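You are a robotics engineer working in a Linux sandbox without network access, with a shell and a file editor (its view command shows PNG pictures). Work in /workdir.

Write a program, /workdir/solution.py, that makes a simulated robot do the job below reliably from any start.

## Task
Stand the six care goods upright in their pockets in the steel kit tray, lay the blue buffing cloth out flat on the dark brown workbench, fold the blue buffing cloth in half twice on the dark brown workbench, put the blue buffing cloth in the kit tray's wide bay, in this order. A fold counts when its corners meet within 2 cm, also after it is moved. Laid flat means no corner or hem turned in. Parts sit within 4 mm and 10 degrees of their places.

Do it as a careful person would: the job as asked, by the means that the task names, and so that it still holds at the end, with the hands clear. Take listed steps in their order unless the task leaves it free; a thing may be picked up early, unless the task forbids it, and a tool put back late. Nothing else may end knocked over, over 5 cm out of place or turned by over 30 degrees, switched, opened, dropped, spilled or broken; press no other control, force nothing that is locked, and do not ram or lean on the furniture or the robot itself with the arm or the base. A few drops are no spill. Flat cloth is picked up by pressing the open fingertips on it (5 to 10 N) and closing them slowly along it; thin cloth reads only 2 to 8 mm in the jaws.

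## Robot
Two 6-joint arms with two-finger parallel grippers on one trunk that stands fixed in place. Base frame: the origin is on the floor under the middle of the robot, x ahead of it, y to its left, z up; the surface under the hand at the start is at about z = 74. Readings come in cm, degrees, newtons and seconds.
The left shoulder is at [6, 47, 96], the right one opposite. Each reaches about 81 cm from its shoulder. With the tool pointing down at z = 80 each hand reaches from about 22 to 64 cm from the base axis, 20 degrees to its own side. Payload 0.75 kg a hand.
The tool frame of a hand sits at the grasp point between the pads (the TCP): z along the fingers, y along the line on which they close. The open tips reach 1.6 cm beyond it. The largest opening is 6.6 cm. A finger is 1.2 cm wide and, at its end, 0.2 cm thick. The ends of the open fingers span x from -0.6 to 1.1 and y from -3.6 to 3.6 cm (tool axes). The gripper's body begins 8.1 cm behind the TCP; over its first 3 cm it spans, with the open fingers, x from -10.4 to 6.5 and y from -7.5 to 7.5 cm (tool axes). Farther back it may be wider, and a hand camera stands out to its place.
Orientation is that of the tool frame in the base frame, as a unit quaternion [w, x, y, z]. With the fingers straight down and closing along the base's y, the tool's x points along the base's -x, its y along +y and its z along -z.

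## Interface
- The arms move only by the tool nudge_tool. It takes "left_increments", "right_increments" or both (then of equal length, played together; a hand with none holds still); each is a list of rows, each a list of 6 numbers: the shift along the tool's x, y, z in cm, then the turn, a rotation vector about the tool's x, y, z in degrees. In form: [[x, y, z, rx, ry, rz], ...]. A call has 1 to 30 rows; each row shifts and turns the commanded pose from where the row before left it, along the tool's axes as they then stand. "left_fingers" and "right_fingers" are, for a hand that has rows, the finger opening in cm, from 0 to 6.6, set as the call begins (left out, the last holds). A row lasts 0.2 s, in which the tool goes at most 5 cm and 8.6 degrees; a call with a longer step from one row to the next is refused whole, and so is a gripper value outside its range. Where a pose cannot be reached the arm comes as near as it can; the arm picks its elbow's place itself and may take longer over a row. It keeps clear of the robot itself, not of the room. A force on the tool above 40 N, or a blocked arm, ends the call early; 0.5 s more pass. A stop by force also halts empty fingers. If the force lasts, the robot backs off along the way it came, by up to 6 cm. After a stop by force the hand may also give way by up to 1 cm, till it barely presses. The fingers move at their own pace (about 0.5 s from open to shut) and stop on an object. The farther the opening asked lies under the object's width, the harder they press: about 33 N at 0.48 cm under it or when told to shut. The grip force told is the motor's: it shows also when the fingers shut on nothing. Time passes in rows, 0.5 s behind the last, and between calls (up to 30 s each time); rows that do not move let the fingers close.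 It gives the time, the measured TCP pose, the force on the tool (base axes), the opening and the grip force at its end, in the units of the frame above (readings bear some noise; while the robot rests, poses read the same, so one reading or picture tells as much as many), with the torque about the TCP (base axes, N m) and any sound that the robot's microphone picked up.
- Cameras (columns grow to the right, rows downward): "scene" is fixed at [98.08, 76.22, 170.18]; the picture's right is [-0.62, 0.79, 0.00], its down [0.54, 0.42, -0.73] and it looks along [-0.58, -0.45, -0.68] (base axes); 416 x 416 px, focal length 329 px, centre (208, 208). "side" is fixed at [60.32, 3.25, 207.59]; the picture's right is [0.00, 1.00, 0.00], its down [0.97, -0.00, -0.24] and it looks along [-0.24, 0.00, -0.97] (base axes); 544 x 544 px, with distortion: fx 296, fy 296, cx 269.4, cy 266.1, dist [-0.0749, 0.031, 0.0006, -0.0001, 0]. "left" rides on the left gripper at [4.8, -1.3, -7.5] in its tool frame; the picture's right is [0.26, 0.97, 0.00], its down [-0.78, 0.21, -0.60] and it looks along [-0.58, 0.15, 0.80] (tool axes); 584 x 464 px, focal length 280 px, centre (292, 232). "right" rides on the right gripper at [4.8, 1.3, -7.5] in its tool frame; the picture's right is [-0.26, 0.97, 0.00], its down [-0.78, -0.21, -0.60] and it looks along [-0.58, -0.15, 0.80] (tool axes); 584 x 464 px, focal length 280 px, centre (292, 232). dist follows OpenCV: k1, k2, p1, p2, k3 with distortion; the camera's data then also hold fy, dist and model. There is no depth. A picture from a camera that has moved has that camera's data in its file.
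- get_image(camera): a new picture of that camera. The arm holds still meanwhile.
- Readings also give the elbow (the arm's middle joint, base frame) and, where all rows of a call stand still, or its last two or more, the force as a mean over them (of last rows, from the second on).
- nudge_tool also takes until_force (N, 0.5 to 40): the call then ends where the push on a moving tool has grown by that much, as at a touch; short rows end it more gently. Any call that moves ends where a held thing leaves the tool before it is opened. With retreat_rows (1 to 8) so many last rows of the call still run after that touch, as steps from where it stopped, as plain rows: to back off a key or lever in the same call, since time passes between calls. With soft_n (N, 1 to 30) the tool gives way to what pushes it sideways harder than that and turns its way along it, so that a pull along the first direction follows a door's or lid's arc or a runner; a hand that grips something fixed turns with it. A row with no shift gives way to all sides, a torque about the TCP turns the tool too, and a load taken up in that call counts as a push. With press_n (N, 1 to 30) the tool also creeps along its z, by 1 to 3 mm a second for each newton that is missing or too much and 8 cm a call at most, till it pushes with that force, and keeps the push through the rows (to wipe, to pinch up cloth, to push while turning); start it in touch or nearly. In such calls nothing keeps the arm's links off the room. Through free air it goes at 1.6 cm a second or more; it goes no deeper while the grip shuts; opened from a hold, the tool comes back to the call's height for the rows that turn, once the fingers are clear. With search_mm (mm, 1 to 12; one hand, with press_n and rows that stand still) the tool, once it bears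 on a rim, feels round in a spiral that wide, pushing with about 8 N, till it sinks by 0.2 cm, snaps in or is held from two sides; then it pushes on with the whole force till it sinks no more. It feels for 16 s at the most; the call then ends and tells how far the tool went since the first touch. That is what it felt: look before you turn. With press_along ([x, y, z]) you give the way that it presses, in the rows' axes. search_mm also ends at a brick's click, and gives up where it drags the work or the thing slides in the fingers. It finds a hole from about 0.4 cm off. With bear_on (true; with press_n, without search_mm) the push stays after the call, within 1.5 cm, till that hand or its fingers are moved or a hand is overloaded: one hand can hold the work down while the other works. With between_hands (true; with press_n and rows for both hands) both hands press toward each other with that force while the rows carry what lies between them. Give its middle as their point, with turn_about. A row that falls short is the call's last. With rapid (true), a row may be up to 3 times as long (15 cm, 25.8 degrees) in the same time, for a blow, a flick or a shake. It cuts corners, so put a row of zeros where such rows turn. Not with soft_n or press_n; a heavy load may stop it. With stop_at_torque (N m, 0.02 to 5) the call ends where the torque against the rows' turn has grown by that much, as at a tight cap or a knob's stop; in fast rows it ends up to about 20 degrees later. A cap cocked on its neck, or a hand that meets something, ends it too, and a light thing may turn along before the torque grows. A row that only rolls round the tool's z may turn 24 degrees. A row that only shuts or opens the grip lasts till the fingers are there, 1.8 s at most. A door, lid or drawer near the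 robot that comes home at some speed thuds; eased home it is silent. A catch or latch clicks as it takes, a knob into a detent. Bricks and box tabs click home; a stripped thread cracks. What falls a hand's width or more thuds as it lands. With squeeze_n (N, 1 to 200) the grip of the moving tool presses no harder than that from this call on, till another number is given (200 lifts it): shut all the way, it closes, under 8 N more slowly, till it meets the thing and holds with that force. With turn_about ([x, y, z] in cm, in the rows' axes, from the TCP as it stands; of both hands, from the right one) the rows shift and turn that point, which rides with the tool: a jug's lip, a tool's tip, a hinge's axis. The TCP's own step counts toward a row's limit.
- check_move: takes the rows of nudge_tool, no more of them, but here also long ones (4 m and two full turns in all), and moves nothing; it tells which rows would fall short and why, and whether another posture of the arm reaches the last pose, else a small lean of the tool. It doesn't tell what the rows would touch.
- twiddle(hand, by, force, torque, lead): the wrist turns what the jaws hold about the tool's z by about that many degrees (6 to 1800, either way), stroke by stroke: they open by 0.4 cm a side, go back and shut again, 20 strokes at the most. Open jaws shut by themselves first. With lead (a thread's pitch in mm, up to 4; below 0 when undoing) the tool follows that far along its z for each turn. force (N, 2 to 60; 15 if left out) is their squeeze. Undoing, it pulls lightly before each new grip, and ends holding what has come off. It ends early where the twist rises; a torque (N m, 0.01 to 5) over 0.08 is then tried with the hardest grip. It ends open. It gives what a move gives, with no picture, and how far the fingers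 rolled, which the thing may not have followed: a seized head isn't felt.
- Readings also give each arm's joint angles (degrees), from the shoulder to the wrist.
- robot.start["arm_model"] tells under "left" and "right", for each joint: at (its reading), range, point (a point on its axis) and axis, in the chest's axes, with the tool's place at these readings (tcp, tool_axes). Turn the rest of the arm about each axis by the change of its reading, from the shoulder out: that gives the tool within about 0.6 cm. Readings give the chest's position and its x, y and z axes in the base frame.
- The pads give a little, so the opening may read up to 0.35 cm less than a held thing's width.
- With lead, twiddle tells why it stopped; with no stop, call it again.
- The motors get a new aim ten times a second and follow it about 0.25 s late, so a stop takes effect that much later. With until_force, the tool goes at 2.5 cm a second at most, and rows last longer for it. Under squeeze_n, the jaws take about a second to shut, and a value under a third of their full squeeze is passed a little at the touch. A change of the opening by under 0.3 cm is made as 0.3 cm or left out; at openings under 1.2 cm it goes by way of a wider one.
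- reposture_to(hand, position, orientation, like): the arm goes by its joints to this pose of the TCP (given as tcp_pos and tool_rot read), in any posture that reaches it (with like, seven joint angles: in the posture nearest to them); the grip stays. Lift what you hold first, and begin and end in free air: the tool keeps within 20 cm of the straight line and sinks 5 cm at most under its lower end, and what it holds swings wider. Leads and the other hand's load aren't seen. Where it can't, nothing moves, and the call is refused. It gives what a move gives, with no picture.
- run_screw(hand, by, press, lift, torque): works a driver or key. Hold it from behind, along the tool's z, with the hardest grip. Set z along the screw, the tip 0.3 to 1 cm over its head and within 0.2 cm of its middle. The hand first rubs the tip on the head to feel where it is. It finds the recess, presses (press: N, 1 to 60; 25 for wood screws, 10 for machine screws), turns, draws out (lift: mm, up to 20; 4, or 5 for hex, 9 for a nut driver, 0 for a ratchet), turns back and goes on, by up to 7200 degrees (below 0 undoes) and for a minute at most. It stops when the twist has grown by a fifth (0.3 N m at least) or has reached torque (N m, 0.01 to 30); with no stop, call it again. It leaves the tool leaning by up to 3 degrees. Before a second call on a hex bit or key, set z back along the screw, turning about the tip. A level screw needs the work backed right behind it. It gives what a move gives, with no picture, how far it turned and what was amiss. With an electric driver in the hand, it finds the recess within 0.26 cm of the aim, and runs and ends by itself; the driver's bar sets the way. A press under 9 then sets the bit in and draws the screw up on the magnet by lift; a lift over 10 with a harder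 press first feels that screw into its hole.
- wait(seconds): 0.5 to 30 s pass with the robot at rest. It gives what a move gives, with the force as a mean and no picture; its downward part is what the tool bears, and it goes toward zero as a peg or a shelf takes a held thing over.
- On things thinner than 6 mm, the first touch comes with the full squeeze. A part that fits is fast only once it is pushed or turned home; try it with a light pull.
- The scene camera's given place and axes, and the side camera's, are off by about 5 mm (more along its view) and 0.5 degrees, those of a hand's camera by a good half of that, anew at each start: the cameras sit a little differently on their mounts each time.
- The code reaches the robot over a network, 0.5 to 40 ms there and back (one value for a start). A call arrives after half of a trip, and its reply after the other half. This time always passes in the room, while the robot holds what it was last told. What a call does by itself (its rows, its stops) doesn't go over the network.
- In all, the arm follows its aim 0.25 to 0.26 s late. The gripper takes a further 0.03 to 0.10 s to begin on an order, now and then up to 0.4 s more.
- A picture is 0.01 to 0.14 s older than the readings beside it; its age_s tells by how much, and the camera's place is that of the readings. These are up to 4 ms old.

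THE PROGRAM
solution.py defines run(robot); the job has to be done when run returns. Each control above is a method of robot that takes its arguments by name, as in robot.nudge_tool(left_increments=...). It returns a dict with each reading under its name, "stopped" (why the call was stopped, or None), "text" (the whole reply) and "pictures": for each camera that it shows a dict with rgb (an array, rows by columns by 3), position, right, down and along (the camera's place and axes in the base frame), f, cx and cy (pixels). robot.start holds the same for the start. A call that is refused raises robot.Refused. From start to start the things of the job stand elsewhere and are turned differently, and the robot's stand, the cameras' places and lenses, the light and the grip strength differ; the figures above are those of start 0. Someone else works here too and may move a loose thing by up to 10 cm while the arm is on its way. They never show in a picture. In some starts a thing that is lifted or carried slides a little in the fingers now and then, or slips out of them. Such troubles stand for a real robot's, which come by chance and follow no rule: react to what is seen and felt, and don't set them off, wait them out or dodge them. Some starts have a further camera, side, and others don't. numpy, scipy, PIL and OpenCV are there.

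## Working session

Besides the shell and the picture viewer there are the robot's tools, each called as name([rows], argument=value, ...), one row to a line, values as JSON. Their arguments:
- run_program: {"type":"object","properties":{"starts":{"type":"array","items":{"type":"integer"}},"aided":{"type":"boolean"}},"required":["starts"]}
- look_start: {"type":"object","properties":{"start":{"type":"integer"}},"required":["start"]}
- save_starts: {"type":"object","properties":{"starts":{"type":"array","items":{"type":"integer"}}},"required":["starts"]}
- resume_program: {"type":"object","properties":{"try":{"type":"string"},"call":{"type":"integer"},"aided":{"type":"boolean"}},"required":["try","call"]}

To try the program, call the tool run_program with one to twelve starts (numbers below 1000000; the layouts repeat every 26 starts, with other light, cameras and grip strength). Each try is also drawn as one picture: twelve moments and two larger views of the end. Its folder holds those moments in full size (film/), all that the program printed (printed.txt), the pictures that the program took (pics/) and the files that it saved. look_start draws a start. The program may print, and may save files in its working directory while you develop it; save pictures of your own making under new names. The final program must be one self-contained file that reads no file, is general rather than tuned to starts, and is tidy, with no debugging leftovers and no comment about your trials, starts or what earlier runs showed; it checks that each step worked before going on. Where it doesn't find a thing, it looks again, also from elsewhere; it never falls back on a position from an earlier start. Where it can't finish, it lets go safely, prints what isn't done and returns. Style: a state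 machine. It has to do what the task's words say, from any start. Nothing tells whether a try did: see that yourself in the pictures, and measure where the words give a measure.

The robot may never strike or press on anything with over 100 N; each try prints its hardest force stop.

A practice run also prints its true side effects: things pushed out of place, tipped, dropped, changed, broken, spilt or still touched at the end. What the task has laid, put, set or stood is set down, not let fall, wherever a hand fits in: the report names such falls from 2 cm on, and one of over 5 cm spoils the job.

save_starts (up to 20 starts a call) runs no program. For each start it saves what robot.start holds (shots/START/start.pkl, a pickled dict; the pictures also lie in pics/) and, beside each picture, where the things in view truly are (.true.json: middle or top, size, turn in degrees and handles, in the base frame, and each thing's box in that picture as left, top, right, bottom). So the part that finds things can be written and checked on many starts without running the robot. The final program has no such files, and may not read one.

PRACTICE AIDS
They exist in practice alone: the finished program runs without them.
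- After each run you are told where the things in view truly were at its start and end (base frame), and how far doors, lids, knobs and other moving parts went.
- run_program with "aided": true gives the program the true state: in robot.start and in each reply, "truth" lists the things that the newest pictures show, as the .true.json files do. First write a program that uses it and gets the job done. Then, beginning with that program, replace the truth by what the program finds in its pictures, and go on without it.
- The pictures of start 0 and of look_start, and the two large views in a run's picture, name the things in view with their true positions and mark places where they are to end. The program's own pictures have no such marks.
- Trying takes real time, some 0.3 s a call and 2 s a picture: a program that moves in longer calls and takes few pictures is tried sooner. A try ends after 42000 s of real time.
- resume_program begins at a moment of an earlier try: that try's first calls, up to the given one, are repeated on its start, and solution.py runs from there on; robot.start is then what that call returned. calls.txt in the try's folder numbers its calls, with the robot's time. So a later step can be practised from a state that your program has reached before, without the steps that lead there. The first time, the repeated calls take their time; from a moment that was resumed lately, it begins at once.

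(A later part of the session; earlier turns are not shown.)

```bash
cd /workdir && sed -n 60,112p src/c_arm.py; sed -n 146,252p src/c_arm.py; sed -n 292,374p src/c_arm.py
```

```text
        self.errors = np.zeros(len(self.ERROR_SPREAD))
        self.command, self.aim, self.goal = self.read, self.q.copy(), self.q.copy()
        self.drift = np.zeros(6)
        self.give = np.column_stack([(0, 0.16, 0.19, 0.5, 0.5, 0), (0.24, 0.55, 0.45, 0.17, 0.15, 0.23)])
        self.give_doubt = [np.diag(vec(sag, 0.15) ** 2) for sag in (0.01, 0.04, 0.04, 0.3, 0.3, 0.01)]

    def note(self, reply):
        self.read = Pose(reply[self.side + "_tcp_pos"], from_quaternion(reply[self.side + "_tool_rot"]))
        joints = np.array(reply[self.side + "_joint angles"])[self.model.used]
        finer = self.model.inverse(self.read, joints)
        self.q = finer if finer is not None and np.abs(finer - joints).max() < 0.5 else joints
        self.force = np.array(reply[self.side + "_wrist_force"], float)
        self.opening = reply[self.side + "_opening"]
        self.grip = reply[self.side + "_gripper_force"]

    # true poses

    def base_fault(self, errors):
        tilt = turn([errors[15], errors[16], 0.0])
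        return Pose(errors[12:15] + self.shoulder - tilt @ self.shoulder, tilt)

    def camera_at(self, q, errors=None):
        """The camera's true pose at joint readings q, and its twist for a unit of each error."""
        errors = self.errors if errors is None else errors
        tool, points, axes = self.model.chain(q + errors[:6])
        camera = tool @ self.given_mount.moved(errors[6:12])
        spin = lambda axes, about: np.vstack([np.radians(np.cross(axes, camera.p - about)).T, axes.T])
        slide = lambda axes: np.vstack([axes.T, np.zeros((3, 3))])
        slope = np.hstack([spin(axes, points), slide(tool.R.T), spin(tool.R.T, camera.p),
                           slide(np.eye(3)), spin(np.eye(3)[:2], self.shoulder)])
        return self.base_fault(errors) @ camera, slope

    def last_link(self):
        return self.given_mount.moved(self.errors[6:12]) @ self.mount.inverse()

    def tool_at(self, q):
        return self.base_fault(self.errors) @ self.model.forward(q + self.errors[:6]) @ self.last_link()

    @property
    def tool(self):
        return self.tool_at(self.q)

    def joints_for(self, pose, seed=None):
        """Joint readings at which the tool truly stands at `pose`, or None if that is out of easy reach."""
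        plain = self.base_fault(self.errors).inverse() @ pose @ self.last_link().inverse()
        q = self.model.solve(plain, (self.goal if seed is None else seed) + self.errors[:6])
        if q is None:
            return None
        q = q - self.errors[:6]
        low, high = self.model.limits.T + np.outer((1, -1), self.JOINT_MARGIN)
        easy = (q > low).all() and (q < high).all() and q[2] > 18 and q[4] > 8 and abs(q[3]) < 110 + 1.5 * np.clip(q[4] - 15, 0, 17)
        return q if easy else None

            gain = doubt @ feature / (feature @ doubt @ feature + 0.25 ** 2)
            self.give[i] += gain * np.clip(self.q[i] - self.aim[i] - self.give[i] @ feature, -0.8, 0.8)
            self.give_doubt[i] = doubt - np.outer(gain, feature @ doubt)

    def row_to(self, aim):
        """The row that takes the command to the joint aim, or as far toward it as a row can go."""
        twist = self.command.twist_to(self.model.forward(aim))
        aim = self.aim + (aim - self.aim) / max(1, norm(twist[:3]) / 4.8, norm(twist[3:]) / 8.2)
        pose = self.model.forward(aim)
        step = self.command.inverse() @ pose
        self.command, self.aim = pose, aim
        return [float(v) for v in (*step.p, *turn_of(step.R))]

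    def rows_along(self, joints):
        rows = []
        for q in joints:
            self.drift = np.clip(self.drift + (q - self.goal) / 0.15, -1, 1)
            self.goal = q
            rows.append(self.row_to(self.aim_for(q, self.drift)))
        return rows

    def line(self, poses, step, count=None, seed=None):
        """Joints along straight lines from the present goal through the poses, or None."""
        q = self.goal if seed is None else seed
        here, joints = self.tool_at(q), []
        for pose in poses:
            pieces = count or self.pieces(here, pose, step)
            for share in np.arange(1, pieces + 1) / pieces:
                q, before = self.joints_for(here.toward(pose, share), q), q
                if q is None or np.abs(q - before).max() > 40:
                    return None
                joints.append(q)
            here = pose
        return joints

    @staticmethod
    def pieces(here, there, step):
        twist = here.twist_to(there)
        return max(1, int(np.ceil(max(norm(twist[:3]) / step, norm(twist[3:]) / min(7.0, 3.5 * step)))))

    def sweep(self, q, seed=None):
        """Joints along a straight line in joint space, in steps that a row allows."""
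        start = self.goal if seed is None else seed
        probes = [self.model.forward(start + (q - start) * share) for share in np.linspace(0, 1, 7)]
        count = 6 * max(norm(a.twist_to(b)[:3]) / 3.8 for a, b in zip(probes, probes[1:]))
        count = int(np.ceil(max(count, 6 * max(norm(a.twist_to(b)[3:]) / 7 for a, b in zip(probes, probes[1:])), 1)))
        return [start + (q - start) * share for share in np.arange(1, count + 1) / count]


class Body:
    """The robot: moves of one or both arms, grips and pictures."""

    def __init__(self, robot):
        self.robot = robot
        self.left, self.right = Arm("left", robot.start), Arm("right", robot.start)
        self.arms = (self.left, self.right)
        self.fixed_cameras = [name for name in ("side", "scene") if name in robot.start["pictures"]]
        self.bench_tints, self.clock = {}, robot.start["clock"]

    def other(self, arm):
        return self.right if arm is self.left else self.left

    def note(self, reply):
        self.clock = reply["clock"]
        for arm in self.arms:
            arm.note(reply)

    def synchronise(self, arm, lift=0.0):
        """Make the command a known pose again, close to where the arm stands."""
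        for rise in (lift, lift + 1.5, lift + 4.0):
            q = arm.model.inverse(arm.read.shifted(rise * UP), arm.q)
            if q is None:
                continue
            aim = arm.aim_for(q, np.zeros(6))
            pose = arm.model.forward(aim)
            like = np.insert(aim, 2, 0.0).tolist()
            try:
                self.note(self.robot.reposture_to(hand=arm.side, position=pose.p.tolist(),
                                                  orientation=to_quaternion(pose.R), like=like))
            except self.robot.Refused:
                continue
            arm.command, arm.aim, arm.goal, arm.drift = pose, aim, q, np.zeros(6)
            return
        arm.goal, arm.drift = arm.q.copy(), np.zeros(6)
        arm.aim = arm.aim_for(arm.q, arm.drift)
        arm.command = arm.model.forward(arm.aim)

    def send(self, rows, fingers=None, **options):
        """Play rows, given for each arm, together; raises Slip if a call ends early."""
        length = max(len(own) for own in rows.values())
        for first in range(0, length, 30):
            call = dict(options)
            for arm, own in rows.items():
                call[arm.side + "_increments"] = (own + [[0.0] * 6] * (length - len(own)))[first:first + 30]
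                if fingers is not None:
                    call[arm.side + "_fingers"] = float(fingers)
            try:
                reply = self.robot.nudge_tool(**call)
                self.note(reply)
                stopped = reply["stopped"] or next((key for key in reply if "out of reach" in key), None)
            except self.robot.Refused as refusal:
                stopped = str(refusal)
            if stopped:
                for arm in rows:
                    self.synchronise(arm, 0.5)
                raise Slip(stopped)

    def park(self, arm):
        """Take the hand up and out to its own side."""
        pose = Pose(vec(24, 66 * arm.sign, 106), pointing_down(45 * arm.sign))
        if norm(arm.tool.p - pose.p) > 5:
            self.rise(arm)
            self.travel(arm, arm.joints_for(pose, np.zeros(6)))

    def rise(self, arm, clear=85.0):
        """Lift the hand straight up until the whole gripper is above `clear`."""
        tool = arm.tool_at(arm.goal)
        lacking = clear - tool.apply(GRIPPER)[:, 2].min()
        if lacking > 0.5:
            joints = arm.line([tool.shifted(lacking * UP)], 2.5) or arm.sweep(arm.goal - vec(0, lacking * 1.2, 0, 0, 0, 0))
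            self.follow({arm: joints}, free=False)

    def settle(self, arms, tolerance, tries=4):
        """Work against friction until each tool is within `tolerance` of its goal."""
        for _ in range(tries):
            rows = {}
            for arm in arms:
                miss = arm.goal - arm.q
                if norm(arm.tool.apply([0, 0, 3]) - arm.tool_at(arm.goal).apply([0, 0, 3])) > tolerance:
                    turned = (np.abs(miss) > 0.12) & (miss * arm.drift < 0)
                    wanted = np.where(turned, np.sign(miss), arm.drift)
                    aim = arm.aim + np.clip(miss, -3, 3) * 0.9 + 0.6 * arm.give[:, 1] * (wanted - arm.drift)
                    arm.drift = wanted
                    rows[arm] = [arm.row_to(aim)]
            if not rows:
                return
            self.send(rows)

    def fingers(self, arms, opening, **options):
        """Open or shut the fingers, with the joints eased first so that the jolt does not move them on."""
        for arm in arms:
            arm.drift = np.zeros(6)
        self.send({arm: [arm.row_to(arm.aim_for(arm.goal, arm.drift))] for arm in arms})
        self.set_fingers(arms, opening, **options)

    def set_fingers(self, arms, opening, **options):
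        self.send({arm: [[0.0] * 6] for arm in arms}, opening, **options)

    def wait(self, seconds):
        self.note(self.robot.wait(seconds=seconds))

    def picture(self, camera):
        view = View(self.robot.get_image(camera=camera)["pictures"][camera])
        tints = self.bench_tints.setdefault(camera, [])
        if len(tints) < 12:
            tints += [tint for tint in [view.measure_bench()] if tint is not None]
        if tints:
            view.bench_tint = np.median(tints, axis=0)
        return view

    def look(self, arm):
        """A picture from a hand's camera at its calibrated pose, with the fingers masked."""
        view = self.picture(arm.side)
        view.q = arm.q.copy()
        view.pose = arm.camera_at(arm.q)[0]
        tool = arm.tool
        for side in (-1, 1):
            view.hide(tool.apply(finger_points(side, arm.opening)), 18 if arm.mount is arm.given_mount else 6)
        return view


def fit_mount(arm, views):
    """The camera's true place on the gripper, from the open fingers' outline in several pictures."""
    view = copy.copy(views[0])
    brightest = np.percentile([v.shade for v in views], 80, axis=0).astype(np.float32)
    points, tangents, outward = finger_edges(OPEN)
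    fault = np.zeros(6)
    for reach in (24, 14, 8, 4, 3):
        view.pose = arm.given_mount.moved(fault)
        pixels, normals = view.normals(points, tangents, outward)
        steps, values = profiles(brightest, pixels, normals, reach + 1)
        offsets, found = peaks(steps[1:-1], values[:, 2:] - values[:, :-2], 0.05, 0.4, np.diff(np.exp(values))[:, 1:])
        edges = pixels + offsets[:, None] * normals

        def misses(x):
            seen = view.pixels(arm.given_mount.moved(x).local(points))
            return ((seen - edges) * normals).sum(1)[found] / (reach / 4)

        fault = robust_fit(misses, fault, spread(0.3, 0.3, 0.4, 0.3, 0.3, 0.3))[0]
    return arm.given_mount.moved(fault)
```

```bash
cd /workdir && grep "pressed left\|STOPPED\|EXTRA\|sync" runs/219_start357/out.txt | head -24 | cut -c1-150; grep "pressed left" runs/219_start357/out.txt | tail -3;  sed -n '100,104p;196,199p;310,315p' runs/219_start357/calls.txt | cut -c1-260
```

```text
[70 161s]   pressed left lean 0.0 [0.7 0.3 0.1] F 3.0
[90 205s]   pressed left lean 0.0 [ 0.1 -0.1  0. ] F 8.8
[129 272s]   pressed left lean 21.0 [ 0.8  0.7 -0.1] F 2.8
[149 313s]   pressed left lean 0.0 [ 0.3 -0.1  0.2] F 10.3
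[200 390s]   pressed left lean 18.0 [2.6 1.  0.3] F 0.4
[207 398s]   pressed left lean 18.0 [ 1.3  0.3 -0.2] F 2.2
[239 460s]   pressed left lean 10.0 [1.4 0.3 0. ] F 0.8
[247 468s]   pressed left lean 10.0 [1.4 0.2 0. ] F 0.9
[276 512s]   pressed left lean 0.0 [2.2 0.8 0.1] F 0.8
[314 573s]   pressed left lean 7.0 [1.2 0.2 0. ] F 1.3
[321 580s]   pressed left lean 7.0 [ 1.2  0.2 -0.1] F 0.4
[353 626s]   pressed left lean 10.0 [1.2 0.1 0.1] F 0.3
[360 633s]   pressed left lean 10.0 [1.2 0.1 0.2] F 0.3
[391 679s]   pressed left lean 11.0 [ 1.5 -0.1  0.6] F 0.3
[397 685s]   pressed left lean 11.0 [1.4 0.1 0.1] F 0.9
[426 733s]   pressed left lean 12.0 [2.7 0.9 0.3] F -0.2
[433 740s]   pressed left lean 12.0 [ 1.3 -0.1  0.3] F 0.5
[459 783s]   pressed left lean 3.0 [0.9 0.2 0.2] F -0.7
[467 791s]   pressed left lean 3.0 [ 1.6  1.3 -0.1] F 2.5
[494 832s]   pressed left lean 11.0 [1.1 0.  0.3] F 0.7
[502 841s]   pressed left lean 11.0 [2.6 0.9 0.3] F 1.7
[531 891s]   pressed left lean 10.0 [ 1.4 -0.1  0.5] F 0.5
[539 899s]   pressed left lean 10.0 [ 1.4 -0.1  0.2] F 1.3
[592 989s]   pressed left lean 9.0 [2.8 0.4 0.7] F 1.6
[1203 1861s]   pressed left lean 11.0 [2.9 0.3 0.9] F 1.0
[1234 1908s]   pressed left lean 15.0 [2.8 0.2 1.2] F 0.7
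[1242 1917s]   pressed left lean 15.0 [2.8 0.6 0.5] F 0.7
100 220.5 s nudge_tool
101 225.7 s nudge_tool
102 226.5 s nudge_tool
103 227.3 s nudge_tool
104 228.0 s nudge_tool
196 386.8 s nudge_tool
197 387.6 s nudge_tool
198 388.3 s nudge_tool
199 389.1 s nudge_tool
310 569.7 s nudge_tool
311 570.4 s nudge_tool
312 571.2 s nudge_tool
313 571.9 s nudge_tool
314 573.3 s nudge_tool
315 574.6 s nudge_tool
```

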